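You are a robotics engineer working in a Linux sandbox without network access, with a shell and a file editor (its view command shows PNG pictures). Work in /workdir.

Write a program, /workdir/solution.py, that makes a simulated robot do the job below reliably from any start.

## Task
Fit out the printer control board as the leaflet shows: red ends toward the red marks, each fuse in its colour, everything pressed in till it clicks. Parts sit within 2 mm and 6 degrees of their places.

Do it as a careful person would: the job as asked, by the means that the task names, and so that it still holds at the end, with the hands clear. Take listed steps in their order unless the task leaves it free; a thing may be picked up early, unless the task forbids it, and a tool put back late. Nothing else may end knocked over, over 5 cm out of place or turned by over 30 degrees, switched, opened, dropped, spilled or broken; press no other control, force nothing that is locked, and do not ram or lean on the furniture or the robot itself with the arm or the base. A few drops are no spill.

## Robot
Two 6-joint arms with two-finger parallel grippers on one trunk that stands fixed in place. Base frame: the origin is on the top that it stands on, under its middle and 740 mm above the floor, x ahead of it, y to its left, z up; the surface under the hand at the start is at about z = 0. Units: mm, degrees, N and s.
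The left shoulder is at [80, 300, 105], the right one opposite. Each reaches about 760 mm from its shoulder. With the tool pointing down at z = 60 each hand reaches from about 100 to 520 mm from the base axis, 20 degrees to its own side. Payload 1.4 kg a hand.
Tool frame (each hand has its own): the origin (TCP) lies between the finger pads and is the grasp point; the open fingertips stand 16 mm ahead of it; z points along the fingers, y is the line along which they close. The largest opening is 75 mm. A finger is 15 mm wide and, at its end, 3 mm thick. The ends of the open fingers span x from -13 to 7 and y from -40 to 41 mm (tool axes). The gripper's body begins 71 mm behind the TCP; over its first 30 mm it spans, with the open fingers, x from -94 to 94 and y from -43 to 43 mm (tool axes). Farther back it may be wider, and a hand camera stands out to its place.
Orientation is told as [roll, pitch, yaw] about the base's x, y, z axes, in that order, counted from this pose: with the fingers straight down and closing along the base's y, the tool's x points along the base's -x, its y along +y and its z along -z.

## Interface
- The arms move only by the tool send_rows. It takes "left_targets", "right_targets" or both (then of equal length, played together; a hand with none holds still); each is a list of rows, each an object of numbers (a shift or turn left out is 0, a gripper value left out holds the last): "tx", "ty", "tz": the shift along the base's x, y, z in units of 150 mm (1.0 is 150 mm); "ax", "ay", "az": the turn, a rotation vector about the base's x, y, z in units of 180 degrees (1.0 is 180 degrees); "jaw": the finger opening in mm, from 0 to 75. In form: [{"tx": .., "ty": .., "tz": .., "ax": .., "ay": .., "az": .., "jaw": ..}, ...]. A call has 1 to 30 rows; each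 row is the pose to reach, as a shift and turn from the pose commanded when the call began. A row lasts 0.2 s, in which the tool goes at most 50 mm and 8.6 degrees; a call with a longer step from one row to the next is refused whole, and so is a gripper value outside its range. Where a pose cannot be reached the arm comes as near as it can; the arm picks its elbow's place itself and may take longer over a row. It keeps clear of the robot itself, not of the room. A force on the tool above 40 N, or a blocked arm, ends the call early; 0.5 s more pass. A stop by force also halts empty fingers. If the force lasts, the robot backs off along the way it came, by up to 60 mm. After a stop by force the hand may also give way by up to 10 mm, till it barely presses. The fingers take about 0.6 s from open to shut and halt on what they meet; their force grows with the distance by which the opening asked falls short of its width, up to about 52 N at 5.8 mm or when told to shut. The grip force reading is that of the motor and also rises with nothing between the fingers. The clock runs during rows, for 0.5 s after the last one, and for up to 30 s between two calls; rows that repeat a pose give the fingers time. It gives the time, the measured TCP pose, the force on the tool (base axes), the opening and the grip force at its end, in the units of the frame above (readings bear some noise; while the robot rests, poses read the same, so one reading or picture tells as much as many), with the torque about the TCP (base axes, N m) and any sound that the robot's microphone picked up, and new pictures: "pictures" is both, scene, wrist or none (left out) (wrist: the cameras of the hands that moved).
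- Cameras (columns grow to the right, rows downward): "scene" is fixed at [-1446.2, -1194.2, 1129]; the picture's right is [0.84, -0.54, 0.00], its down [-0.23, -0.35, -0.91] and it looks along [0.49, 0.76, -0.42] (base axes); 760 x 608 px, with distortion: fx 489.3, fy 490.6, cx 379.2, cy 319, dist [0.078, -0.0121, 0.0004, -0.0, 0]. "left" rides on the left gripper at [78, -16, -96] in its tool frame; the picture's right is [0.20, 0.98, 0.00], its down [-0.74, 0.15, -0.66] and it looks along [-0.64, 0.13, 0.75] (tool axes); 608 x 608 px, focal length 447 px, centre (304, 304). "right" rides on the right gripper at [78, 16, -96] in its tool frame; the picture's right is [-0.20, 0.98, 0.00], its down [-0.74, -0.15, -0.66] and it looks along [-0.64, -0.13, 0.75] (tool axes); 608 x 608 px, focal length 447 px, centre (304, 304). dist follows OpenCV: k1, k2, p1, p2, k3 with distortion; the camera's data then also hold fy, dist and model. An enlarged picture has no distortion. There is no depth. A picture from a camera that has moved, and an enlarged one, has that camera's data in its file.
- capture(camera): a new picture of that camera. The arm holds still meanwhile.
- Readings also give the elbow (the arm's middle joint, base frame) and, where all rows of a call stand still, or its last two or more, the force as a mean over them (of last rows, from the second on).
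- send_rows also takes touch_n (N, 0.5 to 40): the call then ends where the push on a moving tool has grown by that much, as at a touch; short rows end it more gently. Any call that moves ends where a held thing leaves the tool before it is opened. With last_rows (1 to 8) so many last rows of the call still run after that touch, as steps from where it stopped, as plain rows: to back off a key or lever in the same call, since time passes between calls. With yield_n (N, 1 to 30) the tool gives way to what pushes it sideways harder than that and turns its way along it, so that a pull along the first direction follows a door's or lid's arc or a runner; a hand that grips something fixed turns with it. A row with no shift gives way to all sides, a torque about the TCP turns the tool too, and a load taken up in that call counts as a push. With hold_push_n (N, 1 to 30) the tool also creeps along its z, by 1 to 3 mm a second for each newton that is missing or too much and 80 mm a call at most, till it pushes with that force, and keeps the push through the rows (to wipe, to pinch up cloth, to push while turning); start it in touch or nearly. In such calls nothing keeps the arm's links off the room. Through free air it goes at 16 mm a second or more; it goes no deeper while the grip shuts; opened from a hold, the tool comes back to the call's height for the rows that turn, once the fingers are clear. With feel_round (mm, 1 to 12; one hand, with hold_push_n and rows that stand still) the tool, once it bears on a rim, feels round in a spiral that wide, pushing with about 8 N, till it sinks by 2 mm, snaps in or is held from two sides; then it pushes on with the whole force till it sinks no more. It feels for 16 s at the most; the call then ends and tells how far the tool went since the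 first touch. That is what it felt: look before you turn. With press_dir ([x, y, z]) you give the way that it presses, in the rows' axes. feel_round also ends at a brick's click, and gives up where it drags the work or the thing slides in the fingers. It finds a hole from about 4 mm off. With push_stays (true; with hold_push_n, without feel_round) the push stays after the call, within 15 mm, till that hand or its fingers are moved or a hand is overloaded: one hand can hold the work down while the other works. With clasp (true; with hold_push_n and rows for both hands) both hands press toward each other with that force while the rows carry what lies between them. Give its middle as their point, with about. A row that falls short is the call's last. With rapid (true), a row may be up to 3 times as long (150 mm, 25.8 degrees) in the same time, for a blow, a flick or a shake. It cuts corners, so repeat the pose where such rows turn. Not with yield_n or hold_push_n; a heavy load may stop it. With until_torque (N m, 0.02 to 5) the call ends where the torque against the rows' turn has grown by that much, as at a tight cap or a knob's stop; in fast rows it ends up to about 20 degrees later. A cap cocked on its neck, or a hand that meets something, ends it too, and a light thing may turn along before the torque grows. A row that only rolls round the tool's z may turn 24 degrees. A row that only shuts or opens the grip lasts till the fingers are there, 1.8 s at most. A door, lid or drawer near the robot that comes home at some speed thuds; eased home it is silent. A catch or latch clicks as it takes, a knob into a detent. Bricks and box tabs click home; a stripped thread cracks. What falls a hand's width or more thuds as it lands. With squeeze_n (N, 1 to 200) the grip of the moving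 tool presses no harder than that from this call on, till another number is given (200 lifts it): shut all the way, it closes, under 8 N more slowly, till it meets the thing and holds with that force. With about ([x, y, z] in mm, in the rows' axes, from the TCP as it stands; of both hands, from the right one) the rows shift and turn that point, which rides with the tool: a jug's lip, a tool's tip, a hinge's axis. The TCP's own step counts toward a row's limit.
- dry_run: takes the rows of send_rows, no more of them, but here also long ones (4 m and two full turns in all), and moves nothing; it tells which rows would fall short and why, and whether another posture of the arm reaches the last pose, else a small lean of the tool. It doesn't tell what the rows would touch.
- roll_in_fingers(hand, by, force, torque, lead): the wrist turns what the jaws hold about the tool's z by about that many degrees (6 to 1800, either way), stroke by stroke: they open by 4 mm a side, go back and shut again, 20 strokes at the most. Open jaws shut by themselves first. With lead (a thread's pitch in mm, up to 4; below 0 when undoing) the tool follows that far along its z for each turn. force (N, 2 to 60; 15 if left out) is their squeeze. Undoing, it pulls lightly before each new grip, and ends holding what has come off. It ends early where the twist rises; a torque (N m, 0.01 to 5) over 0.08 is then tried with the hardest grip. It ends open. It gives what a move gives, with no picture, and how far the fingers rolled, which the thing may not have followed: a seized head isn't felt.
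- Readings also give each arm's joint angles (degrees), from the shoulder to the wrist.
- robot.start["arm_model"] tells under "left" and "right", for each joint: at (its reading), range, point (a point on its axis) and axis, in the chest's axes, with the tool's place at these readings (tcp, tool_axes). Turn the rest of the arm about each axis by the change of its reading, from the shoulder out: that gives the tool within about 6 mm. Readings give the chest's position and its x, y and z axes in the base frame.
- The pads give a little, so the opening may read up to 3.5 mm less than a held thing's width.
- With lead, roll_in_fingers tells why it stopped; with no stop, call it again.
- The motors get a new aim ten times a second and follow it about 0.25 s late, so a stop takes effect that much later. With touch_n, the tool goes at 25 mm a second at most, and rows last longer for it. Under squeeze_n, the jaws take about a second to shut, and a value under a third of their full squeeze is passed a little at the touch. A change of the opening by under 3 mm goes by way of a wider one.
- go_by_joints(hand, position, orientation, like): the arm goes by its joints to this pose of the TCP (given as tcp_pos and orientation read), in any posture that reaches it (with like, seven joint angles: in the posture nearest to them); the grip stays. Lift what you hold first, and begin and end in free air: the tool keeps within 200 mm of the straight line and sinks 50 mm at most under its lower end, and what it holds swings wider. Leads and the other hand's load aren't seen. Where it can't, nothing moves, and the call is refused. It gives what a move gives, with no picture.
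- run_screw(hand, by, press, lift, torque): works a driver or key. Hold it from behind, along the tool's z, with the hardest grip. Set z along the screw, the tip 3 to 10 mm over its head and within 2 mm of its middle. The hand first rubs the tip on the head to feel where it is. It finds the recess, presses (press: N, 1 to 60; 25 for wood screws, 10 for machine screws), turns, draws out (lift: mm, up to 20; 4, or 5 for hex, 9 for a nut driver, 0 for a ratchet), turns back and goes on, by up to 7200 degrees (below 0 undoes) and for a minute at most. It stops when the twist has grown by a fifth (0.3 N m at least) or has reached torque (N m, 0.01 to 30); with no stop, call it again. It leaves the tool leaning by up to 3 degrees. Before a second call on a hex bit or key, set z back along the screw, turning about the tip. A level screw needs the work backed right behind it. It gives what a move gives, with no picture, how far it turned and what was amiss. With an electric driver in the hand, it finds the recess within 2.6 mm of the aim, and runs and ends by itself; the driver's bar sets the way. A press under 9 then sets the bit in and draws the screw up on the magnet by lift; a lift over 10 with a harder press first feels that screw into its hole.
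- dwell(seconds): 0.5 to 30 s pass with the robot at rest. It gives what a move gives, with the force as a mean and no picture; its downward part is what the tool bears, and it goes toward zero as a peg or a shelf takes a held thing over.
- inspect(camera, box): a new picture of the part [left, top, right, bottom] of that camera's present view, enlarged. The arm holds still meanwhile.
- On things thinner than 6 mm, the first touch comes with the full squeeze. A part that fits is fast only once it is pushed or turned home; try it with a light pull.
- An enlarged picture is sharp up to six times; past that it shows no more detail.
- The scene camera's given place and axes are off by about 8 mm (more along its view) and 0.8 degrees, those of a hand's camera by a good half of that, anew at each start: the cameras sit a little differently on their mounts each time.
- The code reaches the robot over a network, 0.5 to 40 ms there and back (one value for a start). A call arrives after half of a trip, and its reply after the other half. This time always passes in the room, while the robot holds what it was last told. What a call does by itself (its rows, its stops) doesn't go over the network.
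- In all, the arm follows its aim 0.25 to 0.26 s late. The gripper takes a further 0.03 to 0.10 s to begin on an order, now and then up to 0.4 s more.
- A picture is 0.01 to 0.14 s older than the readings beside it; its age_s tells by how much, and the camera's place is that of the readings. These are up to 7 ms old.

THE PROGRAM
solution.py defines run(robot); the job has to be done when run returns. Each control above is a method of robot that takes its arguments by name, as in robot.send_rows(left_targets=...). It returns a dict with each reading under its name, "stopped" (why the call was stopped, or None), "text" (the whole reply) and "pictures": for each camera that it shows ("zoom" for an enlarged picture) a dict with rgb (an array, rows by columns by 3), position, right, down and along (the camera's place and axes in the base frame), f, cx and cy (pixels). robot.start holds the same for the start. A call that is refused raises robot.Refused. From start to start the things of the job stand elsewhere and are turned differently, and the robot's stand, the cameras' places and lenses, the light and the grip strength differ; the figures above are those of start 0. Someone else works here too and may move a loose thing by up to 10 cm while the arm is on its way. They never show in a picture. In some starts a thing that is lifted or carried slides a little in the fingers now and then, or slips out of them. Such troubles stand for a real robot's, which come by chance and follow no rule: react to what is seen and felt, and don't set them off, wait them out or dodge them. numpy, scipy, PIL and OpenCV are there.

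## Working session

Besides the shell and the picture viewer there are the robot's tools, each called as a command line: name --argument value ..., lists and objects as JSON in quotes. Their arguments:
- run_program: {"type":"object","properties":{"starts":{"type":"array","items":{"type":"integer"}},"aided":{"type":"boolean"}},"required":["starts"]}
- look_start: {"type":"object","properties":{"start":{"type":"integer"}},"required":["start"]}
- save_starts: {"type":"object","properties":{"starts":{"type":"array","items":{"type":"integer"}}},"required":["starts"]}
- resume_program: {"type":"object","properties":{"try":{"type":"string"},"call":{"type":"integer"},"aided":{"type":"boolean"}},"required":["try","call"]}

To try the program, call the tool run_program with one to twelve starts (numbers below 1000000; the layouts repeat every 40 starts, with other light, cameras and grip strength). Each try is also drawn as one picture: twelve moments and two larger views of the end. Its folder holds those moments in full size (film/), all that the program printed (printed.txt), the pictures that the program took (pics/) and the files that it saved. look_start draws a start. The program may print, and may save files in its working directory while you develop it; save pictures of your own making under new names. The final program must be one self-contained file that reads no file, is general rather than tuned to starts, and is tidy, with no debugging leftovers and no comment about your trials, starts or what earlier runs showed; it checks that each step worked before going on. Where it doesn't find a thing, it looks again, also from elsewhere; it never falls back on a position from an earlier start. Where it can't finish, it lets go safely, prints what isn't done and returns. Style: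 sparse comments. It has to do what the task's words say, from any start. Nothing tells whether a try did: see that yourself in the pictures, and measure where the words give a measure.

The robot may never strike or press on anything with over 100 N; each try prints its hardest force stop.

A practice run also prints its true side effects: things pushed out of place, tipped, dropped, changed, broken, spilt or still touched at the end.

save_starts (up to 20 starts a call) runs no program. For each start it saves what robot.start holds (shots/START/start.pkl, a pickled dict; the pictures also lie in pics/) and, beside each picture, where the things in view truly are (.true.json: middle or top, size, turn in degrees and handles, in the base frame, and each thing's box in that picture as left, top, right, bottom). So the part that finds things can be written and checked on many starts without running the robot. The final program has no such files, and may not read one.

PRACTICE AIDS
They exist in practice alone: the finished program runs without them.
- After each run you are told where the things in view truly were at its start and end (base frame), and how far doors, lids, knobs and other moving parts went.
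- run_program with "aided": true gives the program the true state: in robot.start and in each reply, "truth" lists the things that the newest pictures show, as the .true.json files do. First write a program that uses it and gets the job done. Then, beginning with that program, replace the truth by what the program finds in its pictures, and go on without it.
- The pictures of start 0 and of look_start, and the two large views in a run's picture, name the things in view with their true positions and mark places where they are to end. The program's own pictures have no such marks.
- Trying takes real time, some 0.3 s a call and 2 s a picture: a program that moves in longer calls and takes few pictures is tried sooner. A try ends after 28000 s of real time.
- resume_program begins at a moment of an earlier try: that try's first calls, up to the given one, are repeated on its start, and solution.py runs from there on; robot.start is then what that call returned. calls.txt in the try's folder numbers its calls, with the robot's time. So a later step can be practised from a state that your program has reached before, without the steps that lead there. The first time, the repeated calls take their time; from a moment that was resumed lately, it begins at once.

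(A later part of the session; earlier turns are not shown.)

```bash
cd /workdir && cat src/c_parts.py src/g_grip.py; cat dev/sm.sh dev/lg.sh dev/rt.py dev/rs.py dev/dbg.py
```

```text
# ---------------------------------------------------------------- the board and its parts
# A part's origin lies under the middle of its pins, its red end toward +y. The board's lies on the table.

PCB = 39.6
LEAN = np.radians(63)  # of the leaflet
SIDES = (-1, 1)


def pins(x, z0=0.0, height=6.0):
    return [box(GOLD, (0.6, 0.6, height), z0, s * x, (k - 3.5) * 2.54) for s in SIDES for k in range(8)]


def driver_boxes():
    return ([box(PALE, (15.3, 17.0, 1.6), 8.4, y=-1.65), box(RED, (15.5, 3.5, 1.8), 8.3, y=8.6, bevel=0.1),
             box(RED, (9.0, 3.6, 5.4), 10.0, y=8.6, bevel=0.4), box(BLUE, (10.3, 14.0, 3.2), 10.0, y=-1.0, bevel=0.1)]
            + [box(BLUE, (0.95, 14.0, 8.8), 13.2, k * 2.34, -1.0, 0.15) for k in range(-2, 3)]
            + [box(DARK, (2.4, 20.2, 2.4), 6.0, s * 6.35) for s in SIDES] + pins(6.35))


def fuse_boxes(colour):
    return ([box(colour, (5.0, 19.1, 2.0), 17.0, bevel=0.4), box(colour, (3.9, 18.9, 10.5), 6.5, bevel=0.5)]
            + [box(PALE, (0.8, 5.15, 6.5), 0.0, y=s * 4.65) for s in SIDES])


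def terminal_boxes():
    return ([box(GREEN, (20.3, 13.0, 15.0), 8.0, bevel=0.6), box(GREEN, (19.7, 7.6, 8.0), 0.0, bevel=0.3)]
            + [box(DARK, (3.2, 0.1, 4.0), 12.0, (k - 1.5) * 5.08, s * 6.52) for k in range(4) for s in SIDES]
            + [box(PALE, (3.1, 3.1, 0.1), 23.0, (k - 1.5) * 5.08) for k in range(4)])


def module_boxes():
    return ([box(DARK, (22.4, 23.4, 1.6), 8.4, y=-1.7), box(RED, (22.6, 3.5, 1.8), 8.3, y=11.75),
             box(PALE, (13.2, 18.0, 4.6), 10.0, y=-2.0, bevel=0.5)]
            + [box(DARK, (2.5, 20.3, 2.4), 6.0, s * 9.0) for s in SIDES] + pins(9.0))


def bridge_boxes():
    return ([box(TEAL, (206, 44, 4), 30, bevel=0.2)]
            + [box(TEAL, (14, 44, 30), 0, s * 96, bevel=0.2) for s in SIDES]
            + [box(DARK, (40, 40, 10), 34, s * 40, bevel=1.5) for s in SIDES])


def board_boxes():
    boxes = [box(GREEN, (210, 104, 1.6), PCB - 1.6), box(DARK, (14, 14, 1.6), PCB, 11, -7),
             box(RED, (8.1, 22.1, 8.5), PCB, -78, -27, 0.2), box(BLUE, (8.1, 22.1, 8.5), PCB, -46, -27, 0.2)]
    for x, y, half, mark, ahead in [(k * 33, 22, 6.35, 18, 16.5) for k in range(-2, 3)] + [(74, -26, 9, 22, 18.6)]:
        boxes += [box(DARK, (5.2, 23.2, 8.5), PCB, x + s * half, y, 0.1) for s in SIDES]
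        boxes += [box(RED, (mark, 5.6, 0.1), PCB, x, y + ahead)]
    boxes += [box(GREEN, (24.5, 12.5, 8.5), PCB, x, -30, 0.2) for x in (-8, 31)]
    boxes += [box(GOLD, (6, 6, 13), PCB, s * 96, 22, 2.9) for s in SIDES]
    return boxes + [box(NONE, (6, 6, 7), PCB, (k - 1.5) * 33, 45) for k in range(4)]


# ---------------------------------------------------------------- clearances and grips
# A solid is six outward planes. Spheres are rows of x, y, z and radius.

def block(low, high):
    return np.c_[np.vstack([np.eye(3), -np.eye(3)]), np.r_[-np.array(high, float), low]]


def blocks(boxes, T=np.eye(4), spare=0.0):
    """The solids of posed boxes, with some mm to spare at their sides."""
    more = np.array([spare, spare, 0]) @ np.abs(T[:3, :3])
    return [block(b[:3] - b[3:6] - more, b[:3] + b[3:6] + more) @ inv(T) for b in np.array(boxes, float)]


def distances(points, solids):
    planes = np.array(solids, np.float32).transpose(1, 0, 2).reshape(-1, 4)
    d = planes[:, :3] @ points.reshape(-1, 3).T.astype(np.float32) + planes[:, 3:]
    return d.reshape(6, len(solids), -1).max(0)


def clearance(spheres, solids, enough=40.0):
    """For each set of spheres, its least distance from the solids."""
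    solids, least = np.array(solids), []
    for part in np.array_split(spheres, len(spheres) // 24 + 1):
        low, high = part[..., :3].min((0, 1), initial=1e4), part[..., :3].max((0, 1), initial=-1e4)
        nearest = solids[..., :3] @ (low + high) / 2 + solids[..., 3] - np.abs(solids[..., :3]) @ (high - low) / 2
        near = nearest.max(1) < enough + spheres[..., 3].max(initial=0)
        if len(part) and near.any():
            least += list((distances(part[..., :3], solids[near]).min(0).reshape(len(part), -1) - part[..., 3]).min(1))
        else:
            least += [enough] * len(part)
    return np.minimum(least, enough)


def hand_cover():
    """Spheres over the shut hand, each with the side to which it opens."""
    rows = []
    for z in (16, 14.5, 10, 5, -1, -8, -16, -25, -35, -45, -54, -62):
        x0, x1, inner, outer = (np.interp(-z, -FINGER[:, 0], FINGER[:, k]) for k in range(1, 5))
        places = [(x, outer) for x in np.linspace(x0, x1, int((x1 - x0) / (9 - 0.17 * z)) + 2)]
        rows += [[x, s * y, z, 0.05 * (16 - z), s] for s in SIDES for x, y in places + [(x0, inner), (x1, inner)]]
    rows += [[x, y, -88, 22, 0] for x in (-78, -44, -10) for y in (-36, -12, 12, 36)]
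    rows += [[82, s * 14, -104, 28, 0] for s in SIDES] + [[40, 0, -118, 26, 0]]
    return np.array(rows + [[-44, 0, z, 40, 0] for z in (-125, -165)])


COVER = hand_cover()
BETWEEN = np.array([[x, 0, 14.5, 0, s] for x in FINGER[1, 1:3] for s in np.linspace(-0.75, 0.75, 7)])


def hand_spheres(T, opening, load=np.zeros((0, 5))):
    """The spheres of the hand and its load, for tool poses with their openings."""
    cover = np.vstack([COVER, load])
    local = cover[:, :3] + (np.ones(len(T)) * opening)[:, None, None] / 2 * cover[:, 4:] * Y
    points = local @ T[:, :3, :3].transpose(0, 2, 1) + T[:, None, :3, 3]
    return np.concatenate([points, np.broadcast_to(cover[:, 3:4], points.shape[:2] + (1,))], 2)


def link_spheres(places):
    """The spheres of wrist and forearm, for rows of joint places."""
    points = np.array([[0, 0, 0, 1], [0, 0, 1, 0], [0, 0.25, 0.75, 0], [0, 0.5, 0.5, 0]]) @ places
    return np.concatenate([points, np.full(points.shape[:2] + (1,), 45.0)], 2)


def hand_solids(T, least, most):
    """The room that a hand takes while its opening lies between two values."""
    solids = [block((-97, -55, -102), (10, 55, -64)), block((30, -38, -130), (108, 38, -80)),
              block((-80, -36, -215), (30, 36, -100))]
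    for s, (a, b) in itertools.product(SIDES, zip(FINGER, FINGER[1:])):
        planes = [[0, 0, 1, -a[0]], [0, 0, -1, b[0]]]
        for k, normal, sign, base in ((1, -X, -1, 0), (2, X, 1, 0), (3, -s * Y, -1, least / 2), (4, s * Y, 1, most / 2)):
            slope = sign * (b[k] - a[k]) / (b[0] - a[0])
            planes.append(np.r_[normal - slope * Z, slope * a[0] - sign * (a[k] + base)] / np.hypot(1, slope))
        solids.append(np.array(planes))
    return [solid @ inv(T) for solid in solids]


def grips_at(tip, way, across):
    """Tool poses that close along an axis with the fingertips reaching a point, at various leans."""
    corners = np.array([[x, 0, z] for z, x0, x1, _, _ in FINGER[:2] for x in (x0, x1)])
    for lean, s in itertools.product((0, 12, -12, 24, -24, 36, -36, 46, -46), SIDES):
        R = rot(lean * across) @ frame(np.cross(s * across, way), s * across, way)
        depth = corners @ R.T @ way
        weight = np.exp(depth / 2.5)
        lead = R @ (weight @ corners / weight.sum())
        yield lean, pose(R, tip - lead - way * (depth.max() - lead @ way))


class Kind:
    """A kind of part: its shape, its seats on the board, and the grips that hold it.

    A site is: where the fingertips reach, the way they point, the axis and the width they close
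    on, how much it is disliked, and whether it is so shallow that the tips go down to the table."""

    def __init__(self, name, boxes, colour, seats, lift, depth, symmetric, rests, sites):
        self.name, self.colour, self.depth, self.symmetric, self.rests = name, colour, depth, symmetric, rests
        self.boxes = [b for b in boxes if b[6] != GOLD]
        self.large = max(b[3] for b in boxes) > 50
        self.shape = shape = Shape(boxes, 2.0 if self.large else 0.7)
        self.reaches = (9, 6, 4, 3, 2, 1.2) if self.large else (2.5, 2, 1.5, 1, 0.6)
        self.bounds = [(*shape.centre, *(shape.high - shape.low) / 2)]
        self.seats = [pose(p=(x, y, PCB + lift)) for x, y in seats]
        self.turns = [np.eye(4), pose(rot(180 * Z))][:1 + symmetric]
        rows = [(G, width, dislike + (lean / 30) ** 2 * (1.2 if shallow else 0.4), shallow)
                for tip, way, across, width, dislike, shallow in sites
                for lean, G in grips_at(np.array(tip, float), way, across)]
        grips, widths, costs, shallow = map(np.array, zip(*rows))
        ok = clearance(hand_spheres(grips, widths) * [1, 1, 1, 0], blocks(self.boxes)) > -0.3
        self.grips, self.widths, self.costs, self.shallow = grips[ok], widths[ok], costs[ok], shallow[ok]

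    def alike(self, g):
        """Which grips are much like one of them."""
        return (self.widths == self.widths[g]) & (self.grips[:, :3, 2] @ self.grips[g, :3, 2] > 0.95)

    def passing(self, grip, width):
        """How awkward it is to pass the part from a grip to each grip of the other hand."""
        cost = np.full(len(self.grips), np.inf)
        some = self.grips[:, :3, 2] @ grip[:3, 2] < 0.45
        grips, widths, giver = self.grips[some], self.widths[some], hand_solids(grip, width, width + 6)
        room = np.minimum(*(clearance(hand_spheres(grips, widths + more), giver) for more in (0, 9)))
        cost[some] = np.where(room > 1.0, 2 * ramp(room, 4, 1) + self.costs[some], np.inf)
        return cost

    @cached_property
    def passes(self):
        return np.array([self.passing(grip, width) for grip, width in zip(self.grips, self.widths)])


def both(*sites):
    """Sites together with their images under a half turn about z."""
    half = np.array([-1, -1, 1])
    return list(sites) + [(tip * half, way * half, *rest) for tip, way, *rest in sites]


def make_kinds():
    driver = [((0, -1, 12), -Z, X, 10.3, 0, False), ((0, -1, 15.5), -Z, X, 10.3, 0.7, False),
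              ((0, 1.2, 11.8), -Z, Y, 18.4, 0.7, False),
              ((0, 0, 13), Z, Y, 20.6, 1, False), ((0, 0, 11), Z, X, 15.5, 1, False)]
    driver += [((-s, 1.2, 17.8), -s * X, Y, 18.4, 0.8, False) for s in SIDES]
    driver += both(((-2, 0, 8), -X, Y, 20.6, 0.5, False), ((-1, 0, 12.5), -X, Y, 20.6, 1, False),
                   ((0, -2, 7), -Y, X, 15.5, 1, False),
                   ((-2, 0, 11), -X, Z, 22, 4, False), ((0, -2, 11), -Y, Z, 22, 4, False))
    fuse = [((0, 0, 11.5), -Z, X, 5, 0, False), ((0, 0, 14.5), -Z, X, 5, 0.7, False),
            ((0, 0, 11.5), -Z, Y, 19.1, 1, False), ((0, 0, 12), Z, Y, 19.1, 1, False), ((0, 0, 12), Z, X, 5, 1, False)]
    fuse += both(((-1, 0, 7), -X, Y, 19.1, 0, True), ((-1, 0, 12), -X, Y, 19.1, 0.3, True),
                 ((0, 0, 6), -Y, X, 5, 1, False), ((0, 0, 12), -Y, X, 5, 1, False), ((-1, 0, 9.5), -X, Z, 19, 4, True))
    terminal = [((0, 0, z), -Z, axis, width, cost + (z > 15) / 2, False)
                for z in (13, 17) for axis, width, cost in ((Y, 13.1, 0), (X, 20.3, 0.3))]
    terminal += [((0, 0, 15), Z, Y, 13.1, 1, False), ((0, 0, 15), Z, X, 20.3, 1, False)]
    terminal += both(((0, -2, 9), -Y, X, 20.3, 0.5, False), ((-2, 0, 9), -X, Y, 13.1, 0.5, False),
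                     ((0, -2, 11.5), -Y, Z, 23.1, 3, False), ((-2, 0, 11.5), -X, Z, 23.1, 3, False))
    module = [((0, 0, 6.9), -Z, Y, 27, 0, False), ((0, -2, 10.6), -Z, X, 13.2, 0.5, False),
              ((0, 0, 7.2), -Z, X, 22.6, 1.8, False),
              ((0, 0, 12), Z, X, 22.6, 1, False), ((0, 0, 12), Z, Y, 27, 1, False)]
    module += both(((0, 0, 7), -X, Y, 27, 1, False), ((0, 0, 7), -Y, X, 22.6, 1, False),
                   ((0, 0, 7.3), -X, Z, 14.6, 4, False), ((0, 0, 7.3), -Y, Z, 14.6, 4, False))
    bridge = [((0, 0, 20), -Z, Y, 44, 0, False)]
    bridge += both(((70, 0, 42), Z, Y, 44, 3, False), ((74, 0, 32), -Y, Z, 4, 3, False), ((-74, 0, 32), -Y, Z, 4, 3, False))
    return [Kind("stepper driver", driver_boxes(), BLUE, [(k * 33, 22) for k in range(-2, 3)], 2.5, 6, False,
                 [-Z, X, -X], driver),
            Kind("blue fuse", fuse_boxes(BLUE), BLUE, [(-46, -27)], 2, 6.5, True, [X, -X], fuse),
            Kind("red fuse", fuse_boxes(RED), RED, [(-78, -27)], 2, 6.5, True, [X, -X], fuse),
            Kind("terminal block", terminal_boxes(), GREEN, [(-8, -30), (31, -30)], 0.5, 8, True, [-Z, Y, -Y], terminal),
            Kind("wireless module", module_boxes(), RED, [(74, -26)], 2.5, 6, False, [-Z], module),
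            Kind("fan bridge", bridge_boxes(), TEAL, [(0, 22)], 0, 12, True, [-Z], bridge)]
#!/bin/bash
# summary of the odd events in a run
for r in "$@"; do for d in /workdir/runs/$r; do echo "== $(basename $d) $(tail -1 $d/log.txt | cut -d' ' -f1-3)"; sed 's/ t[0-9]* c[0-9]*//; s/stepper driver/drv/; s/terminal block/term/; s/wireless module/mod/; s/stopped in row [0-9]* (\(.\)[a-z]* hand): /\1:/; s/the force on the tool//; s/(the readings.*//; s/changed by as.*//; s/(None None)//' $d/log.txt | grep -E 'SETBACK|DRAG|dragged| ! |way ' | grep -v 'heard: snap' | cut -c1-${W:-120} | head -${N:-22}; done; done
#!/bin/bash
# lg.sh run from to [exclude]
awk -v a=$2 -v b=$3 '$1>=a && $1<=b' /workdir/runs/$1/log.txt | sed 's/stopped in row.*//; s/ t[0-9]* c[0-9]*//; s/stepper driver/drv/; s/terminal block/term/; s/wireless module/mod/' | grep -Ev "${4:-zzz}" | cut -c1-${5:-130}
from replay import *
R=Replay(glob.glob('/workdir/runs/'+sys.argv[1])[0]).R
for i in map(int,sys.argv[2:]):
    n,k,r=R[i]; h='left' if 'left_targets' in k else 'right'
    print(i,n,{a:(len(b),{x:round(y,3) for x,y in b[-1].items()}) if isinstance(b,list) and isinstance(b[0],dict) else b for a,b in k.items()},r.get(h+'_tcp_pos'),r.get(h+'_orientation'),r.get(h+'_joint angles'),r.get(h+'_ft_force'),'|',' / '.join(l for l in r['text'].split('\n') if not re.match(r'(left|right)_|clock|chest|\w+ joints allow',l))[:600])
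# rs.py RUN call script : solution.py that resumes with the job's state; script defines trial(job)
import sys,pickle,base64,glob,os
from replay import *
M=Moment(sys.argv[1]); i=int(sys.argv[2]); st=M.S[i]; s0=M.R.R[0][2]
os.system('/workdir/dev/mk.sh '+sys.argv[3])
open('/workdir/solution.py','a').write('''
import base64, types
def run(robot):
    st, s0 = pickle.loads(base64.b64decode(%r))
    robot = Recorder(robot); now = robot.start; robot.start = s0; CALLS[0] = %d
    job = Job(robot); restore(job, st); JOB.append(job)
    for a in job.arms: a.read(now)
    trial(job)
'''%(base64.b64encode(pickle.dumps((st,s0))),i))


import pickle, time, os
np.set_printoptions(precision=1, suppress=True, linewidth=250)
CALLS = [0, 0.0]
LOGF = []
def fmt(x):
    if isinstance(x, (float, np.floating)): return '%.2f' % x
    if isinstance(x, (list, tuple)): return '(' + ' '.join(map(fmt, x)) + ')'
    return ' '.join(str(x).split())[:400]
def log(*a, show=None):
    if not LOGF: LOGF.append(open('log.txt', 'w'))
    print(CALLS[0], 't%.0f' % CALLS[1], 'c%.0f' % time.process_time(), *map(fmt, a), file=LOGF[0], flush=True)
    if show:
        pic, shape, T = show
        im = pic.rgb[..., ::-1].copy(); e = shape.edges(pic.back @ T, pic)
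        if len(e[0]):
            for p in pic.pixel(apply(T, e[0])):
                cv2.circle(im, tuple((p * 16).astype(int).tolist()), 16, (0, 255, 255), -1, cv2.LINE_AA, 4)
        cv2.imwrite('o%04d_%s.jpg' % (CALLS[0], a[0]), im)
JOB = []
def snapshot(job):
    w, n = job.world, job.kinds.index
    return dict(arms=[(a.seat, a.errors, a.balance, a.held and (n(a.held.kind), a.held.grip, a.held.T)) for a in job.arms], board=w.board, leaflet=w.leaflet, trays=w.trays,
                things=[(t.point, t.colours, t.kind and n(t.kind), t.sight and tuple(t.sight), t.trays) for t in w.things], seated=[(n(k), T) for k, T in w.seated])
def restore(job, s):
    w = job.world
    for a, (seat, errors, balance, held) in zip(job.arms, s['arms']):
        a.seat, a.balance = seat, balance; a.adjust(errors); a.held = held and Held(job.kinds[held[0]], *held[1:])
    w.board, w.leaflet, w.trays, w.things = s['board'], s['leaflet'], s['trays'], []
    for p, c, k, sight, *more in s['things']:
        t = Thing(p, c); w.things.append(t); t.trays = more[0] if more else []
        if k is not None: t.seen(job.kinds[k], Sight(*sight))
    w.set_seated([(job.kinds[k], T) for k, T in s['seated']])
class Recorder:
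    def __init__(s, robot):
        s.robot, s.start = robot, robot.start
        s.f = None if type(robot).__name__ == 'Replay' else open('replies.pkl', 'wb')
        s.g = open('states.pkl', 'wb')
        s.keep('start', {}, robot.start)
    def keep(s, name, k, r):
        if s.f:
            r = dict(r); r['pictures'] = {c: {a: b for a, b in p.items() if a != 'rgb'} for c, p in (r.get('pictures') or {}).items()}
            pickle.dump((name, k, r), s.f); s.f.flush()
    def __getattr__(s, name):
        def call(**k):
            if JOB: pickle.dump((CALLS[0], snapshot(JOB[0])), s.g); s.g.flush()
            r = getattr(s.robot, name)(**k); CALLS[0] += 1; CALLS[1] = r.get('clock', CALLS[1]); s.keep(name, k, r)
            h = [l for l in r.get('text', '').split('\n') if l.startswith('heard')] + re.findall(r'row \d+: .*degrees', r.get('text', ''))
            if h or (r.get('stopped') and 'as much as was asked' not in r['stopped']): log('  !', h, (r.get('stopped') or '')[:160])
            return r
        return call
def go_on(job):
    job.finish(); return True
```

```bash
cd /workdir && cat src/a_geom.py src/b_fit.py src/f_find.py | grep -v '^$'
```

```text
import itertools
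import re
from collections import namedtuple
from functools import cached_property, lru_cache
import cv2
import numpy as np
from scipy.optimize import least_squares
from scipy.sparse.csgraph import dijkstra
from scipy.spatial.transform import Rotation
X, Y, Z = np.eye(3)
DOWN = np.diag([-1.0, 1.0, -1.0])
# ---------------------------------------------------------------- geometry
def unit(v):
    return v / (np.linalg.norm(v, axis=-1, keepdims=True) + 1e-12)
def rot(v):
    """Rotation matrix of a rotation vector in degrees."""
    return cv2.Rodrigues(np.radians(np.asarray(v, float)))[0]
def rotvec(R):
    return Rotation.from_matrix(R).as_rotvec(degrees=True)
def angle(a, b):
    return float(np.degrees(np.arccos(np.clip(unit(a) @ unit(b), -1, 1))))
def turn_onto(a, b):
    axis = np.cross(a, b)
    if np.linalg.norm(axis) < 1e-6:
        axis = np.cross(a, X if abs(a[0]) < 0.9 else Y)
    return rot(unit(axis) * angle(a, b))
def pose(R=np.eye(3), p=(0, 0, 0)):
    T = np.zeros(R.shape[:-2] + (4, 4))
    T[..., :3, :3], T[..., :3, 3], T[..., 3, 3] = R, p, 1
    return T
def inv(T):
    return pose(T[:3, :3].T, -T[:3, :3].T @ T[:3, 3])
def apply(T, points):
    return np.asarray(points, float) @ T[:3, :3].T + T[:3, 3]
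def shifted(T, d):
    return pose(T[..., :3, :3], T[..., :3, 3] + d)
def turned(T, R, about):
    return pose(R @ T[:3, :3], about + R @ (T[:3, 3] - about))
def gap(A, B):
    """Distance (mm) and angle (degrees) between two poses."""
    return (float(np.linalg.norm(A[:3, 3] - B[:3, 3])),
            float(np.linalg.norm(rotvec(A[:3, :3] @ B[:3, :3].T))))
def blend(A, B, s):
    return pose(rot(s * rotvec(B[:3, :3] @ A[:3, :3].T)) @ A[:3, :3], A[:3, 3] + s * (B[:3, 3] - A[:3, 3]))
def frame(x, y, z):
    u, _, vt = np.linalg.svd(np.array([x, y, z], float).T)
    return u @ vt
def heading(T):
    return float(np.degrees(np.arctan2(T[1, 0], T[0, 0])))
# ---------------------------------------------------------------- fitting box models to pictures
NONE, RED, BLUE, GREEN, TEAL, DARK, PALE, GOLD, PINK = range(9)
SIGNS = np.array(list(itertools.product((-1.0, 1.0), repeat=3)))
def box(colour, size, z0, x=0.0, y=0.0, bevel=0.0):
    return (x, y, z0 + size[2] / 2, size[0] / 2, size[1] / 2, size[2] / 2, colour, bevel)
class Shape:
    """A rigid thing made of coloured boxes, with sample points along its edges."""
    def __init__(self, boxes, step):
        self.boxes = b = np.array(boxes, float)
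        self.mid, self.half, self.colour = b[:, :3], b[:, 3:6], b[:, 6].astype(int)
        self.corners = self.mid[:, None] + self.half[:, None] * SIGNS
        self.low, self.high = self.corners.min((0, 1)), self.corners.max((0, 1))
        self.centre = (self.low + self.high) / 2
        self.radius = float(np.linalg.norm(self.corners - self.centre, axis=2).max())
        rows = []
        for k, (mid, half) in enumerate(zip(self.mid, self.half)):
            for a in range(3):
                n = max(int(2 * half[a] / step - 0.3), 0)
                e, e1, e2 = np.roll(np.eye(3), -a, 0)
                for s1, s2, i in itertools.product((-1, 1), (-1, 1), range(n)):
                    p = mid + half * (s1 * e1 + s2 * e2 + e * (2 * (i + 1) / (n + 1) - 1))
                    rows.append([*p, *e, *(s1 * e1), *(s2 * e2), k, b[k, 7]])
        rows = np.array(rows)
        self.point, self.along, self.n1, self.n2 = (rows[:, i:i + 3] for i in (0, 3, 6, 9))
        self.owner, self.bevel = rows[:, 12].astype(int), rows[:, 13]
    def cast(self, eye, points):
        """First box, face and distance on the rays from eye through points."""
        d = unit(points - eye).astype(np.float32).T
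        d[d == 0] = 1e-9
        mid = (self.mid - eye).astype(np.float32).T[:, None] / d[..., None]
        half = self.half.astype(np.float32).T[:, None] / np.abs(d)[..., None]
        near = mid - half
        t = near.max(0)
        t[(t > (mid + half).min(0)) | (t < 0)] = np.inf
        first, n = t.argmin(1), np.arange(len(points))
        return np.where(np.isfinite(t[n, first]), first, -1), near[:, n, first].argmax(0), t[n, first]
    def edges(self, T, pic):
        """The edge samples in view when T poses the shape in the camera: place, axes and both colours."""
        eye = inv(T)[:3, 3]
        v = eye - self.point
        f1, f2 = (v * self.n1).sum(1) > 0, (v * self.n2).sum(1) > 0
        i = np.flatnonzero((f1 | f2) & pic.sees(pic.project(apply(T, self.point))))
        v, outline, diagonal = v[i], (f1 ^ f2)[i], self.n1[i] + self.n2[i]
        out = unit(np.cross(self.along[i], v))
        out *= np.sign((out * diagonal).sum(1) + 1e-9)[:, None]
        dist = np.linalg.norm(v, axis=1)
        b_in, f_in, t_in = self.cast(eye, self.point[i] - 0.12 * out)
        b_out, f_out, t_out = self.cast(eye, self.point[i] + 0.12 * out)
        c_in, c_out = self.colour[b_in], np.where(b_out < 0, NONE, self.colour[b_out])
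        ok = (b_in == self.owner[i]) & (np.abs(t_in - dist) < 1.0) & (t_out > dist - 1.0)
        ok &= ~((c_in == c_out) & (f_in == f_out) & (t_out < dist + 1.0)) & (c_in != NONE)
        points = self.point[i] + self.bevel[i, None] * (np.where(outline[:, None], out, diagonal * 0.707) - diagonal)
        return [a[ok] for a in (points, self.along[i], out, c_in, c_out)]
    def draw(self, T, project, size):
        """Picture of the shape's colours when T poses it in the camera."""
        image = np.zeros((size, size), np.uint8)
        uv = np.round(project(apply(T, self.corners)) * 16).clip(-1e6, 1e6).astype(np.int32)
        d = inv(T)[:3, 3] - self.mid
        between = self.mid[:, None] - self.mid[None]
        apart = np.abs(between) > self.half[:, None] + self.half[None] - 0.15
        ahead = np.sign(between) * np.sign(d)[None] * (np.abs(d) > self.half)[None] > 0
        covers = (apart & ahead).any(2) & ~(apart & ~ahead & ahead.transpose(1, 0, 2)).any(2)
        covers &= ~covers.T
        below = covers.sum(1) - ranks(np.linalg.norm(d, axis=1))
        for _ in self.mid:
            k = int(below.argmin())
            below -= covers[:, k]
            below[k] = np.inf
            cv2.fillConvexPoly(image, cv2.convexHull(uv[k]), int(self.colour[k]) or PINK + 1, 8, 4)
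        return image
def ranks(values):
    return np.argsort(np.argsort(values)) / len(values)
def ramp(x, a, b):
    return np.clip((x - a) / (b - a), 0, 1)
def colour_maps(rgb):
    """How well each pixel fits each colour, from 0 to 255."""
    h, s, v = cv2.split(cv2.cvtColor(rgb / 255, cv2.COLOR_RGB2HSV))
    lit = ramp(v * s, 0.04, 0.10)
    def hue(mid, width, pale, rich):
        off = np.abs(h - mid)
        return ramp(np.minimum(off, 360 - off), width + 8, width) * ramp(s, pale, rich) * lit
    maps = {NONE: 0 * h, RED: hue(2, 7, 0.35, 0.50), BLUE: hue(223, 14, 0.25, 0.42), GREEN: hue(136, 24, 0.16, 0.30),
            TEAL: hue(188, 14, 0.18, 0.32), GOLD: hue(36, 14, 0.45, 0.60)}
    maps[PINK] = hue(343, 12, 0.10, 0.17) * (1 - maps[RED])
    plain = 1 - np.max(list(maps.values()), 0)
    maps[DARK], maps[PALE] = ramp(v, 0.42, 0.28) * plain, ramp(v, 0.25, 0.40) * plain
    return np.array([(255 * maps[c]).astype(np.uint8) for c in sorted(maps)])
def sample(image, uv):
    uv = uv.astype(np.float32)
    return cv2.remap(image, uv[..., 0], uv[..., 1], cv2.INTER_LINEAR, borderMode=cv2.BORDER_REPLICATE)
def match_edges(edges, T, pic, reach, fine):
    """Search across each edge for its place in the picture: by colour, or finely by contrast too."""
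    if not fine:
        edges = [a[edges[3] != edges[4]] for a in edges]
    points, along, out, c_in, c_out = edges
    if len(points) < 8:
        return None
    uv = pic.project(apply(T, points))
    along = unit(pic.project(apply(T, points + 0.1 * along)) - uv)
    normal = along[:, ::-1] * [1, -1]
    normal *= np.sign(((pic.project(apply(T, points + 0.1 * out)) - uv) * normal).sum(1))[:, None]
    n, w = 8, 3
    pitch = max(reach / n, 0.4 if fine else 0.6)
    line = uv[:, None] + (np.arange(-n - w, n + w + 1) * pitch)[:, None] * normal[:, None]
    line = line.clip(0, pic.size - 1)
    stack = pic.maps.reshape(-1, pic.size)
    p_in, p_out = (sample(stack, line + c[:, None, None] * [0, pic.size]) / 255 for c in (c_in, c_out))
    p_out = np.where((c_out == NONE)[:, None], 1 - p_in, p_out)
    def sides(a):
        c = np.cumsum(np.concatenate([a[:, :1] * 0, a], 1), 1)
        return (c[:, w:-w - 1] - c[:, :-2 * w - 1]) / w, (c[:, 2 * w + 1:] - c[:, w + 1:-w]) / w
    before, after = sides(p_in - p_out)
    curve = score = (before - after) / 2
    if fine:
        rgb = sum(sample(pic.smooth, line + k * along[:, None]) for k in (-1.5, 0, 1.5)) / 3
        k, end = max(1, int(round(0.8 / pitch))), line.shape[1] - w
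        curve = np.linalg.norm(rgb[:, w + k:end + k] - rgb[:, w - k:end - k], axis=2)
        likely = np.where((c_in == c_out)[:, None], 0.5 * np.minimum(*sides(p_in)), ramp(score, -0.05, 0.25))
        metal = (c_in == PALE) & (c_out == NONE)
        likely[metal] = np.maximum(likely[metal], 0.5)
        peak = np.zeros(curve.shape, bool)
        peak[:, 1:-1] = (curve[:, 1:-1] >= curve[:, :-2]) & (curve[:, 1:-1] > curve[:, 2:])
        score = peak * likely * curve / (curve + 25) * (curve > 6)
    rows = np.arange(len(points))
    best = (score * (1 - 0.5 * (np.arange(-n, n + 1) / n) ** 2))[:, 1:-1].argmax(1) + 1
    a, b, c = (curve[rows, best + k] for k in (-1, 0, 1))
    offset = (best - n + np.clip(0.5 * (c - a) / np.maximum(2 * b - a - c, 1e-6), -0.5, 0.5)) * pitch
    weight = score[rows, best]
    return points, normal, uv + offset[:, None] * normal, weight * (weight > (0.08 if fine else 0.2)), c_in != c_out
def offset(T, other, centre):
    """Shift of the centre and turn that lead from T to other, in T's axes."""
    d = inv(T) @ other
    return np.r_[apply(d, centre) - centre, rotvec(d[:3, :3])]
def fit(shape, T, pics, reaches, prior, spread):
    """Refine a shape's pose in pictures; prior and spread are the pose expected and its covariance.
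    Edges are sought within each of the reaches (mm), the last two times finely. Gives the pose,
    its covariance, and the share of the edges that were found."""
    found, known = 0.0, np.linalg.inv(spread)
    info = known
    for step, reach in enumerate(reaches):
        left = len(reaches) - step
        if step == 0 or left in (2, 4):
            edges = [shape.edges(pic.back @ T, pic) for pic in pics]
        matches = []
        for pic, seen in zip(pics, edges):
            local = pic.back @ T
            pixels = max(reach * pic.f / max(apply(local, shape.centre)[2], 60.0), 2.5)
            match = match_edges(seen, local, pic, pixels, left <= 2)
            if match:
                matches.append((pic, pic.back, pixels, *match))
        if not matches:
            return T, spread, 0.0
        for cut in (0.8, 0.5, 0.35, 0.3):
            info, pull, hits, total = known.copy(), known @ offset(T, prior, shape.centre), 0, 5
            for pic, back, pixels, points, normal, target, weight, strong in matches:
                local = back @ T
                p = apply(local, points)
                r = ((target - pic.project(p)) * normal).sum(1)
                g = np.c_[normal, -(normal * p[:, :2]).sum(1) / p[:, 2]] * (pic.f / p[:, 2:]) @ local[:3, :3]
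                J = np.c_[g, np.radians(np.cross(points - shape.centre, g))]
                w = weight / (1 + (r / (cut * pixels)) ** 2) ** 2 / (0.5 + (0.3 * pixels) ** 2) * 0.25
                info += J.T @ (J * w[:, None])
                pull += J.T @ (w * r)
                hits += ((weight > 0) & (np.abs(r) < 0.45 * pixels) & strong).sum()
                total += strong.sum()
            found, x = hits / total, np.linalg.solve(info, pull)
            T = T @ shifted(turned(np.eye(4), rot(x[3:]), shape.centre), x[:3])
    return T, np.linalg.inv(info), found
class Patch:
    """A shrunken part of a picture round a point, in which poses of a shape are scored by their colours."""
    GAIN = {RED: 2.0, BLUE: 1.5, GREEN: 1.0, TEAL: 1.0, DARK: 0.7, PALE: 0.15, GOLD: 0.5}
    def __init__(self, pic, shape, point, slack):
        self.pic, self.shape, self.back, self.T = pic, shape, pic.back, pic.T
        p = apply(self.back, point)
        self.middle = pic.project(p)
        self.side = 56 if shape.radius < 50 else 130
        reach = shape.radius * (1.1 if shape.radius < 50 else 1.35)
        self.scale = self.side / (2 * reach * pic.f / max(p[2], 60))
        self.pitch = 2 * reach / self.side
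        self.slack = int(np.ceil(slack / self.pitch))
        size = self.side + 2 * self.slack
        M = np.c_[np.eye(2) * self.scale, (size - 1) / 2 - self.middle * self.scale]
        def shrink(a):
            blur = 2 * int(0.5 / self.scale) + 1
            return cv2.warpAffine(cv2.blur(a, (blur, blur)), M, (size, size)).astype(np.float32) / 255
        self.seen = shrink(255 * (pic.hidden == 0).astype(np.uint8))
        self.gain = {c: (shrink(pic.maps[c]) * (self.GAIN[c] + 0.8) - 0.8) * self.seen
                     for c in set(shape.colour) & set(self.GAIN)}
    def slide(self, T):
        """Best shift of the posed shape across the view: score, its share of the most possible, pose."""
        pic, side = self.pic, self.side
        image = self.shape.draw(self.back @ T, lambda p: (pic.project(p) - self.middle) * self.scale + (side - 1) / 2,
                                side)
        masks = {c: (image == c).astype(np.float32) for c in self.gain}
        total = sum(cv2.matchTemplate(self.gain[c], masks[c], cv2.TM_CCORR) for c in masks)
        v, u = np.unravel_index(total.argmax(), total.shape)
        most = sum(self.GAIN[c] * (self.seen[v:v + side, u:u + side] * masks[c]).sum() for c in masks)
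        R = turn_onto(pic.ray(self.middle), pic.ray(self.middle + (np.array([u, v]) - self.slack) / self.scale))
        return total[v, u] * self.pitch ** 2, total[v, u] / (most + 1.0), self.T @ pose(R) @ self.back @ T
# ---------------------------------------------------------------- finding things in pictures
Sight = namedtuple("Sight", "T spread found")
BOARD = Shape(board_boxes(), 1.5)
TRAY = Shape([box(PINK, (220, 290, 3), 10)], 3)
FACES = [-Z, X, -X, Y, -Y, Z]
SLANTS = [unit(np.array(d, float)) for d in itertools.product((-1, 0, 1), repeat=3) if np.abs(d).sum() > 1]
def doubt(T, shift, turn, axes=np.eye(3)):
    """Covariance, in a thing's own axes, of shifts and turns along other axes."""
    R = np.kron(np.eye(2), axes.T @ T[:3, :3])
    return R.T @ np.diag(np.r_[shift * np.ones(3), turn * np.ones(3)] ** 2) @ R
def white_balance(pics):
    """The gains that make the commonest colour, the mat's, grey."""
    rgb = np.vstack([pic.rgb[:400:6, ::6].reshape(-1, 3) for pic in pics]).astype(np.float32)
    logs = np.log(rgb[(rgb.min(1) > 70) & (rgb.max(1) < 245)])
    logs -= logs.mean(1, keepdims=True)
    cast = np.zeros(3, np.float32)
    for width in (0.25, 0.15, 0.1, 0.06):
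        cast = np.median(logs[np.linalg.norm(logs - cast, axis=1) < width], 0)
    return np.exp(-cast)
def blobs(pic, mask, height):
    """The connected patches of a mask: pixels, area in square mm, and place at a height."""
    count, labels, stats, middles = cv2.connectedComponentsWithStats(mask.astype(np.uint8))
    for k in range(1, count):
        if stats[k, cv2.CC_STAT_AREA] >= 12:
            point = pic.point(middles[k], height)
            depth = apply(pic.back, point)[2]
            if depth < 750:
                yield labels == k, stats[k, cv2.CC_STAT_AREA] * (depth / pic.f) ** 2, point
def coloured(pic, *colours):
    return (pic.maps[list(colours)].max(0) > 128) & (pic.hidden == 0)
def refined(shape, pic, T, reaches, shift, turn):
    return Sight(*fit(shape, T, [pic], reaches, T, doubt(T, shift, turn)))
def best_fits(shape, pic, patch, poses, count, reaches, shift, turn):
    """Score poses by colour, refine the best few that differ, and give them with their merits."""
    chosen, results = [], []
    for _, _, T in sorted(map(patch.slide, poses), key=lambda t: -t[0]):
        if len(chosen) < count and all(gap(T, other)[1] > 35 for other in chosen):
            chosen.append(T)
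            sight = refined(shape, pic, T, reaches, shift, turn)
            score, share, _ = patch.slide(sight.T)
            results.append((max(score, 0) * sight.found, share, sight))
    return results
def spot_board(pics, slack=1.0, shape=BOARD):
    """The board in the picture that shows it best, or None."""
    def placings(point):
        return [pose(rot(yaw * Z), point * [1, 1, 0]) for yaw in range(0, 360, 8)]
    best = None
    for pic in pics:
        for _, area, point in blobs(pic, coloured(pic, GREEN), PCB):
            if area > 3000:
                for reach in (70, 35):
                    T = max(map(Patch(pic, shape, point, reach).slide, placings(point)), key=lambda t: t[0])[2]
                    point = pic.point(pic.pixel(apply(T, PCB * Z)), PCB)
                how = (9, 6, 4, 3, 2, 1.5, 1.2), (30, 30, 3 * slack), (slack, slack, 10)
                merit, share, sight = max(best_fits(shape, pic, Patch(pic, shape, point, 20), placings(point), 2, *how),
                                          key=lambda result: (result[0], result[2].found))
                if sight.found < 0.85:  # the sockets repeat, so the fit may be off by one
                    others = [refined(shape, pic, sight.T @ pose(p=33 * s * X), *how) for s in SIDES]
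                    sight = max([sight] + others, key=lambda s: s.found)
                if sight.found > (0.66 if share > 0.3 else 0.8) and (best is None or merit > best[0]):
                    best = merit, sight.T
        pic.trim()
def level(T, z=0.0):
    return pose(rot(heading(T) * Z), [T[0, 3], T[1, 3], z])
def calibrate(arms, views, board):
    """Set the joint offsets and camera turns with which all views show one level board.
    A view is a picture, the board's pose in its camera, and that pose's covariance. Gives the
    board's pose and how far (mm) each view is left from it."""
    size = np.tile([1.2, 0.8, 0.8, 2.0, 1.5, 2.2, 0.35, 0.35, 0.35], 2)
    floor = np.diag(np.square([0.5, 0.5, 0.5, 0.12, 0.12, 0.12]))
    weights = [np.linalg.cholesky(np.linalg.inv(spread + floor)).T for _, _, spread in views]
    def misses(x):
        for arm, errors in zip(arms, x[:18].reshape(2, 9)):
            arm.adjust(errors.copy())
        T = pose(rot(x[20] * Z), [x[18], x[19], 0])
        return T, [offset(T, pic.T @ seen, BOARD.centre) for pic, seen, _ in views]
    def misfit(x):
        return np.concatenate([x[:18] / size] + [w @ m for w, m in zip(weights, misses(x)[1])])
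    x = np.r_[arms[0].errors, arms[1].errors, board[:2, 3], heading(board)]
    x = least_squares(misfit, least_squares(misfit, x, loss="soft_l1").x, loss="cauchy", f_scale=3).x
    T, left = misses(x)
    return T, np.linalg.norm(np.array(left)[:, :3], axis=1)
def spot_leaflet(pics):
    """The pose of the middle of the leaflet's foot, from the lowest row of its green figures."""
    figures = [(153, 72, 32), (51, 72, 18), (-50, 86, 14), (-155, 74, 18)]
    marks = [(u + 32 * i, v + half * j, 1) for u, v, half in figures for i in (-1, 0, 1) for j in (-1, 0, 1)]
    marks += [(u + 32 * i, v + (half + 22) * j, -1) for u, v, half in figures for i in (-1, 0, 1) for j in (-1, 1)]
    marks += [(u, v, -1) for u in (212, 101, 0, -103, -212) for v in (55, 90)]
    u, v, sign = np.array(marks, float).T
    points = np.c_[v * np.cos(LEAN), u, v * np.sin(LEAN)]
    inks = []
    for pic in pics:
        r, g, _ = cv2.split(cv2.blur(pic.rgb, (7, 7)) * pic.arm.balance)
        ink = (ramp((g - r) / (g + r + 10), 0.02, 0.07) - 0.2) * (pic.hidden == 0)
        inks.append(cv2.copyMakeBorder(ink[1:-1, 1:-1], 1, 1, 1, 1, cv2.BORDER_CONSTANT, value=0))
    best = np.array([480.0, 0, 0])
    for span, step in (((120, 360, 12), (10, 15, 4)), ((12, 18, 4), (3, 3, 1))):
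        grid = best + np.array(list(itertools.product(*(np.arange(-a, a + 1, b) for a, b in zip(span, step)))))
        placed = points @ spin(2, -grid[:, 2]) + (grid * [1, 1, 0])[:, None]
        best = grid[sum(sample(ink, pic.pixel(placed).clip(-9, 999)) @ sign for pic, ink in zip(pics, inks)).argmax()]
    return pose(rot(best[2] * Z), best * [1, 1, 0])
def spot_trays(pics):
    """The poses of the pink trays, their long sides along y."""
    x, y = np.meshgrid(np.arange(0, 700, 2.0), np.arange(-800, 800, 2.0))
    ground, votes = np.dstack([x, y, 0 * x + 12]), 0 * x
    for pic in pics:
        uv = pic.pixel(ground).clip(-9, 999)
        votes += (sample(pic.maps[PINK], uv) - 100.0) * pic.sees(uv)
        pic.trim()
    mask = cv2.morphologyEx((votes > 0).astype(np.uint8), cv2.MORPH_OPEN, np.ones((5, 5)))
    mask = cv2.morphologyEx(mask, cv2.MORPH_CLOSE, np.ones((35, 35)))
    trays = []
    for outline in cv2.findContours(mask, cv2.RETR_EXTERNAL, cv2.CHAIN_APPROX_SIMPLE)[0]:
        if cv2.contourArea(outline) > 6000:
            (u, v), _, yaw = cv2.minAreaRect(outline)
            trays.append(pose(rot(((yaw + 45) % 90 - 45) * Z), [2 * u, 2 * v - 800, 0]))
    return trays
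def tray_in(pic, T):
    """A tray's pose, made to agree with as much of its lip as a picture shows."""
    spread = doubt(T, (15, 15, 0.1), (0.05, 0.05, 2))
    sight = max((Sight(*fit(TRAY, T @ pose(p=(x, y, 0)), [pic], (20, 12, 6, 3, 2, 1.5), T, spread))
                 for x, y in ((0, 0), (15, 15), (-15, -15))), key=lambda s: s.found)
    log("tray", offset(T, sight.T, TRAY.centre), sight.found, show=(pic, TRAY, sight.T)) if sight.found else 0  #dbg
    return level(sight.T) if sight.found > 0.35 else T
def resting(shape, down, yaw, floor, point):
    """The pose in which a shape lies on a floor with one of its directions down, its middle over a point."""
    R = rot(yaw * Z) @ turn_onto(down, -Z)
    middle = R @ shape.centre
    return pose(R, [point[0] - middle[0], point[1] - middle[1], floor - (shape.corners @ R[2]).min()])
def recognise(kinds, pic, point, floor, slack):
    """Which of the kinds lies near a point, and how; or None."""
    results, uv = [], pic.pixel(point)
    for downs, step in ((FACES, 15), (SLANTS, 20)):
        for kind in kinds:
            shape, poses = kind.shape, []
            for down in (d for d in downs if not kind.symmetric or d[0] + 0.1 * d[1] >= 0):
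                height = apply(resting(shape, down, 0, floor, point), shape.centre)[2]
                poses += [resting(shape, down, yaw, floor, pic.point(uv, height)) for yaw in range(0, 360, step)]
            patch = Patch(pic, shape, point, slack)
            results += [(*r, kind) for r in best_fits(shape, pic, patch, poses, 4, kind.reaches, (9, 9, 2.5), 15)]
        _, share, sight, kind = max(results, key=lambda r: r[0] * (1 + 0.08 * r[2].T[2, 2]))
        if sight.found > 0.7 and share > 0.55:
            break
    if sight.found < 0.45 or share < 0.35:
        return None
    height, ray = apply(sight.T, kind.shape.corners)[..., 2].min() - floor, sight.T[:3, 3] - pic.T[:3, 3]
    if height < 4.5:  # distance is what one picture tells least well
        sight = sight._replace(T=shifted(sight.T, -ray * height / ray[2]))
    return kind, sight
def follow(pic, kind, sight, slack):
    """A new sight of a part within some mm of an earlier one, and how well its colours agree."""
    spread = sight.spread + doubt(sight.T, slack / 5, slack / 8)
    patch = Patch(pic, kind.shape, apply(sight.T, kind.shape.centre), slack)
    new = Sight(*fit(kind.shape, patch.slide(sight.T)[2], [pic], kind.reaches, sight.T, spread))
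    log("follow", kind.name, offset(sight.T, new.T, kind.shape.centre), new.found, patch.slide(new.T)[1], show=(pic, kind.shape, new.T))  #dbg
    return new, patch.slide(new.T)[1]
def loose_patches(pic, known):
    """Places of small coloured patches that known shapes don't account for, with the kinds' colours in them."""
    expected = np.zeros_like(pic.hidden)
    for shape, T in known:
        expected = np.maximum(expected, pic.drawing(shape, T))
    margin = pic.f / 70
    masks = {c: coloured(pic, c) & (grow(expected == c, margin) == 0) for c in (RED, BLUE)}
    masks[GREEN] = coloured(pic, GREEN) & (grow(expected > 0, 2.5 * margin) == 0)
    whole = 1 - grow(1 - grow(np.any(list(masks.values()), 0), margin / 2), margin / 2)
    for pixels, area, point in blobs(pic, whole, 12):
        if 25 < area < 900:
            yield point, {c for c, mask in masks.items() if (mask & pixels).sum() > 0.1 * pixels.sum()}
def nearest_patch(pic, point, colours, known):
    """The place of the patch of some colours that lies nearest to a point in a picture; or None."""
    if TEAL in colours:
        places = [(area, p) for _, area, p in blobs(pic, grow(coloured(pic, TEAL), 3), 30) if area > 700]
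        return max(places, key=lambda place: place[0])[1] if places else None
    places = [pic.point(pic.pixel(p), point[2]) for p, seen in loose_patches(pic, known) if seen & colours]
    return min(places, key=lambda p: np.linalg.norm(p - point), default=None)
```

```bash
cd /workdir && dev/sm.sh '035*'; dev/lg.sh 035_start76 135 160; cd dev; OMP_NUM_THREADS=1 python rt.py 035_start76 147 148 149 150 151 152 | cut -c1-700
```

```text
== 035_start44 644 t1006 c161
332 DRAG drv [612.6 429.2 11.1] left [ 0.5 -0.5 -0.7] 25.61 [-12. 20.8 0. ]
341 dragged [-11. 20.5 2.1] 25.50 [ 0.4 -0.5 0.4]
457 way (0 5 1) (0 6.00)
569 SETBACK the other hand didn't get the mod 
== 035_start49 717 t1069 c173
254 SETBACK the fingers didn't get round the part (None r: 
267 SETBACK the fingers didn't get round the part 
271 DRAG drv [443.7 75.4 7.9] left [-0. -0.7 -0.7] 28.63 [22.6 8.2 0. ]
282 dragged [21.8 8.1 -0.7] 28.90 [ 3.5 -1.7 -0.9]
417 SETBACK the board is no longer where it was 
453 SETBACK the term is no longer as it was 
519 ! () r:it sank and bears again, or is held from two sides; the commanded pose is now the measured one
539 SETBACK the mod is no longer as it was 
558 SETBACK the mod is no longer as it was 
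570 DRAG mod [ 88.2 -452. 7.6] right [ 0.2 0.2 -1. ] 31.10 [-22.6 -8.2 0. ]
580 dragged [-23.1 -6.9 -0.1] 31.80 [1.4 2.6 0.7]
591 SETBACK the fingers didn't get round the part (None r: 
602 SETBACK the mod is no longer as it was (None r: 
612 DRAG mod [ 65.7 -456.6 7.4] right [ 0.2 0.2 -1. ] 31.78 [-12. -20.8 0. ]
622 dragged [-12.7 -23.1 0.5] 31.70 [0.6 3.5 0.1]
633 SETBACK the mod is no longer as it was 
== 035_start54 669 t1002 c160
169 ! () l:it sank and bears again, or is held from two sides; the commanded pose is now the measured one
184 SETBACK the drv is no longer as it was 
224 SETBACK the fingers didn't get round the part (l: 
242 way (0 5 8 1) (0 0 21.11)
373 SETBACK the fingers didn't get round the part (None r: 
423 DRAG blue fuse [ 214.7 -131.5 7.9] right [-0. -0.2 -1. ] 30.20 [ 4.2 23.6 0. ]
427 SETBACK the blue fuse is no longer as it was 
440 DRAG blue fuse [ 213.2 -132.8 2.8] left [ 0. 0. -1.] 0.00 [ 4.2 23.6 0. ]
446 SETBACK the fingers didn't get down to the blue fuse (l: 
450 DRAG blue fuse [ 214.8 -130. 3.5] left [ 0. 0. -1.] 0.00 [ 4.2 23.6 0. ]
457 dragged [ 2.8 14. 2. ] 0.00 [ 2.2 -6.3 7. ]
514 SETBACK the fingers didn't get round the part (l: 
== 035_start76 556 t788 c140
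152 ! (heard: pop) l:the held thing left the tool; the commanded pose is now the measured one
232 ! () l:it sank and bears again, or is held from two sides; the commanded pose is now the measured one
244 SETBACK the drv is no longer as it was 
279 SETBACK the hand met something on its way down 
328 SETBACK the blue fuse is no longer as it was 
379 DRAG red fuse [ 220.7 -380. 8.4] right [ 0. 0. -1.] 0.00 [12. 20.8 0. ]
387 dragged [ 8.4 17.1 1. ] 0.00 [-3.4 -3.7 7.9]
534 SETBACK the board is no longer where it was 
135 grasp drv 9.20 10.30 [-1.3 0.9 0.9 -0.1 -0.1 -0.2]
138 hold drv 9.20 [ 0.4 0.1 -0.1 -0. 0.2 -0.1] 0.93
138 STEP seat left 0.06 [-66. 22. 42.1]
140 hold drv 9.20 [ 0.1 -0. -0.2 -0. -0.4 -0. ] 0.92
141 board [-1.6 -1.3 -0.9 -0.1 -0.1 -0. ] 0.96
144 hold drv 9.20 [-0. -0. 0. 0.1 0.3 -0. ] 0.89
144 board [-0.1 0.2 0.2 0.1 0. 0.1] 0.92
148 aim [ 1.1 0.2 1.7 0. 0.5 -0.1]
149 ! (heard: snap) 
149 pushed click [-0.4 -0.7 0.2] [-5.9 0.9 -2.6]
150 home [-0.6 -0.4 -1.2] [ 2.9 -2.2 14.6]
152 ! (heard: pop) 
154 board [ 1.2 -0.7 0.9 -0. 0.2 0.3] 0.91
154 confirm [ 0.2 -0.2 1.2 0.6 -0.2 -0.2] 0.83
154 PICK drv [314.5 461.5 17.2] left 2 10.30 0.06 [ 0.2 -0. -1. ]
156 follow drv [-4.4 1.5 1.3 0.1 0.8 0. ] 0.96 0.50
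158 follow drv [ 0.6 0.7 -0.4 -0.2 -0. -0. ] 0.97 0.46
147 send_rows {'left_targets': (1, {'tx': -0.004, 'ty': -0.002, 'tz': 0.006, 'ax': 0.001, 'ay': 0.001, 'az': -0.002})} [461.0, 120.3, 75.9] [-2.1, -9.2, -25.3] [23.4, 41.0, 0.0, 59.3, 70.7, 87.6, -1.9] [-8.8, 3.8, -1.8] | head pan, tilt: [0.8, 54.7]
148 send_rows {'left_targets': (1, {'tx': -0.009, 'ty': 0.004, 'tz': 0.001, 'ax': 0.0, 'ay': -0.0, 'az': -0.0})} [459.1, 121.4, 74.3] [-2.1, -8.8, -25.3] [23.4, 40.7, 0.0, 59.9, 70.6, 87.6, -1.9] [5.6, -2.5, 1.7] | head pan, tilt: [0.8, 54.7]
149 send_rows {'left_targets': (4, {'tx': 0.003, 'ty': -0.003, 'tz': -0.088, 'ax': -0.001, 'ay': -0.002, 'az': -0.0}), 'touch_n': 10} [459.2, 120.3, 68.1] [-2.2, -9.8, -25.4] [23.5, 39.6, 0.0, 63.3, 67.4, 87.5, -1.9] [-5.9, 0.9, -2.6] | head pan, tilt: [0.8, 54.7] / heard: snap / stopped in row 4 (left hand): the force on the tool changed by as much as was asked; the commanded pose now lies on the row's line, as far along as the tool got
150 send_rows {'left_targets': (5, {'tx': 0.0, 'ty': 0.0, 'tz': 0.0, 'ax': 0.0, 'ay': 0.0, 'az': 0.0}), 'hold_push_n': 12, 'press_dir': [0, 0, -1]} [459.0, 120.6, 66.7] [-2.2, -10.1, -25.4] [23.5, 39.1, 0.0, 64.5, 66.4, 87.5, -1.9] [2.9, -2.2, 14.6] | head pan, tilt: [0.8, 54.7]
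151 send_rows {'left_targets': (1, {'tx': 0.0, 'ty': 0.0, 'tz': 0.0, 'ax': 0.0, 'ay': 0.0, 'az': 0.0, 'jaw': 15.3})} [457.9, 120.4, 61.5] [-2.2, -9.7, -25.4] [23.5, 39.3, 0.0, 65.2, 65.8, 87.5, -1.8] [3.0, -1.1, 5.8] | head pan, tilt: [0.8, 54.7]
152 send_rows {'left_targets': (1, {'tx': 0.0, 'ty': -0.0, 'tz': 0.089, 'ax': 0.0, 'ay': 0.0, 'az': -0.0})} [456.3, 121.4, 67.5] [-2.2, -9.0, -25.3] [23.5, 39.7, 0.0, 63.3, 68.1, 87.5, -1.8] [5.9, -2.5, 1.2] | head pan, tilt: [0.8, 54.7] / heard: pop / stopped in row 1 (left hand): the held thing left the tool; the commanded pose is now the measured one
```

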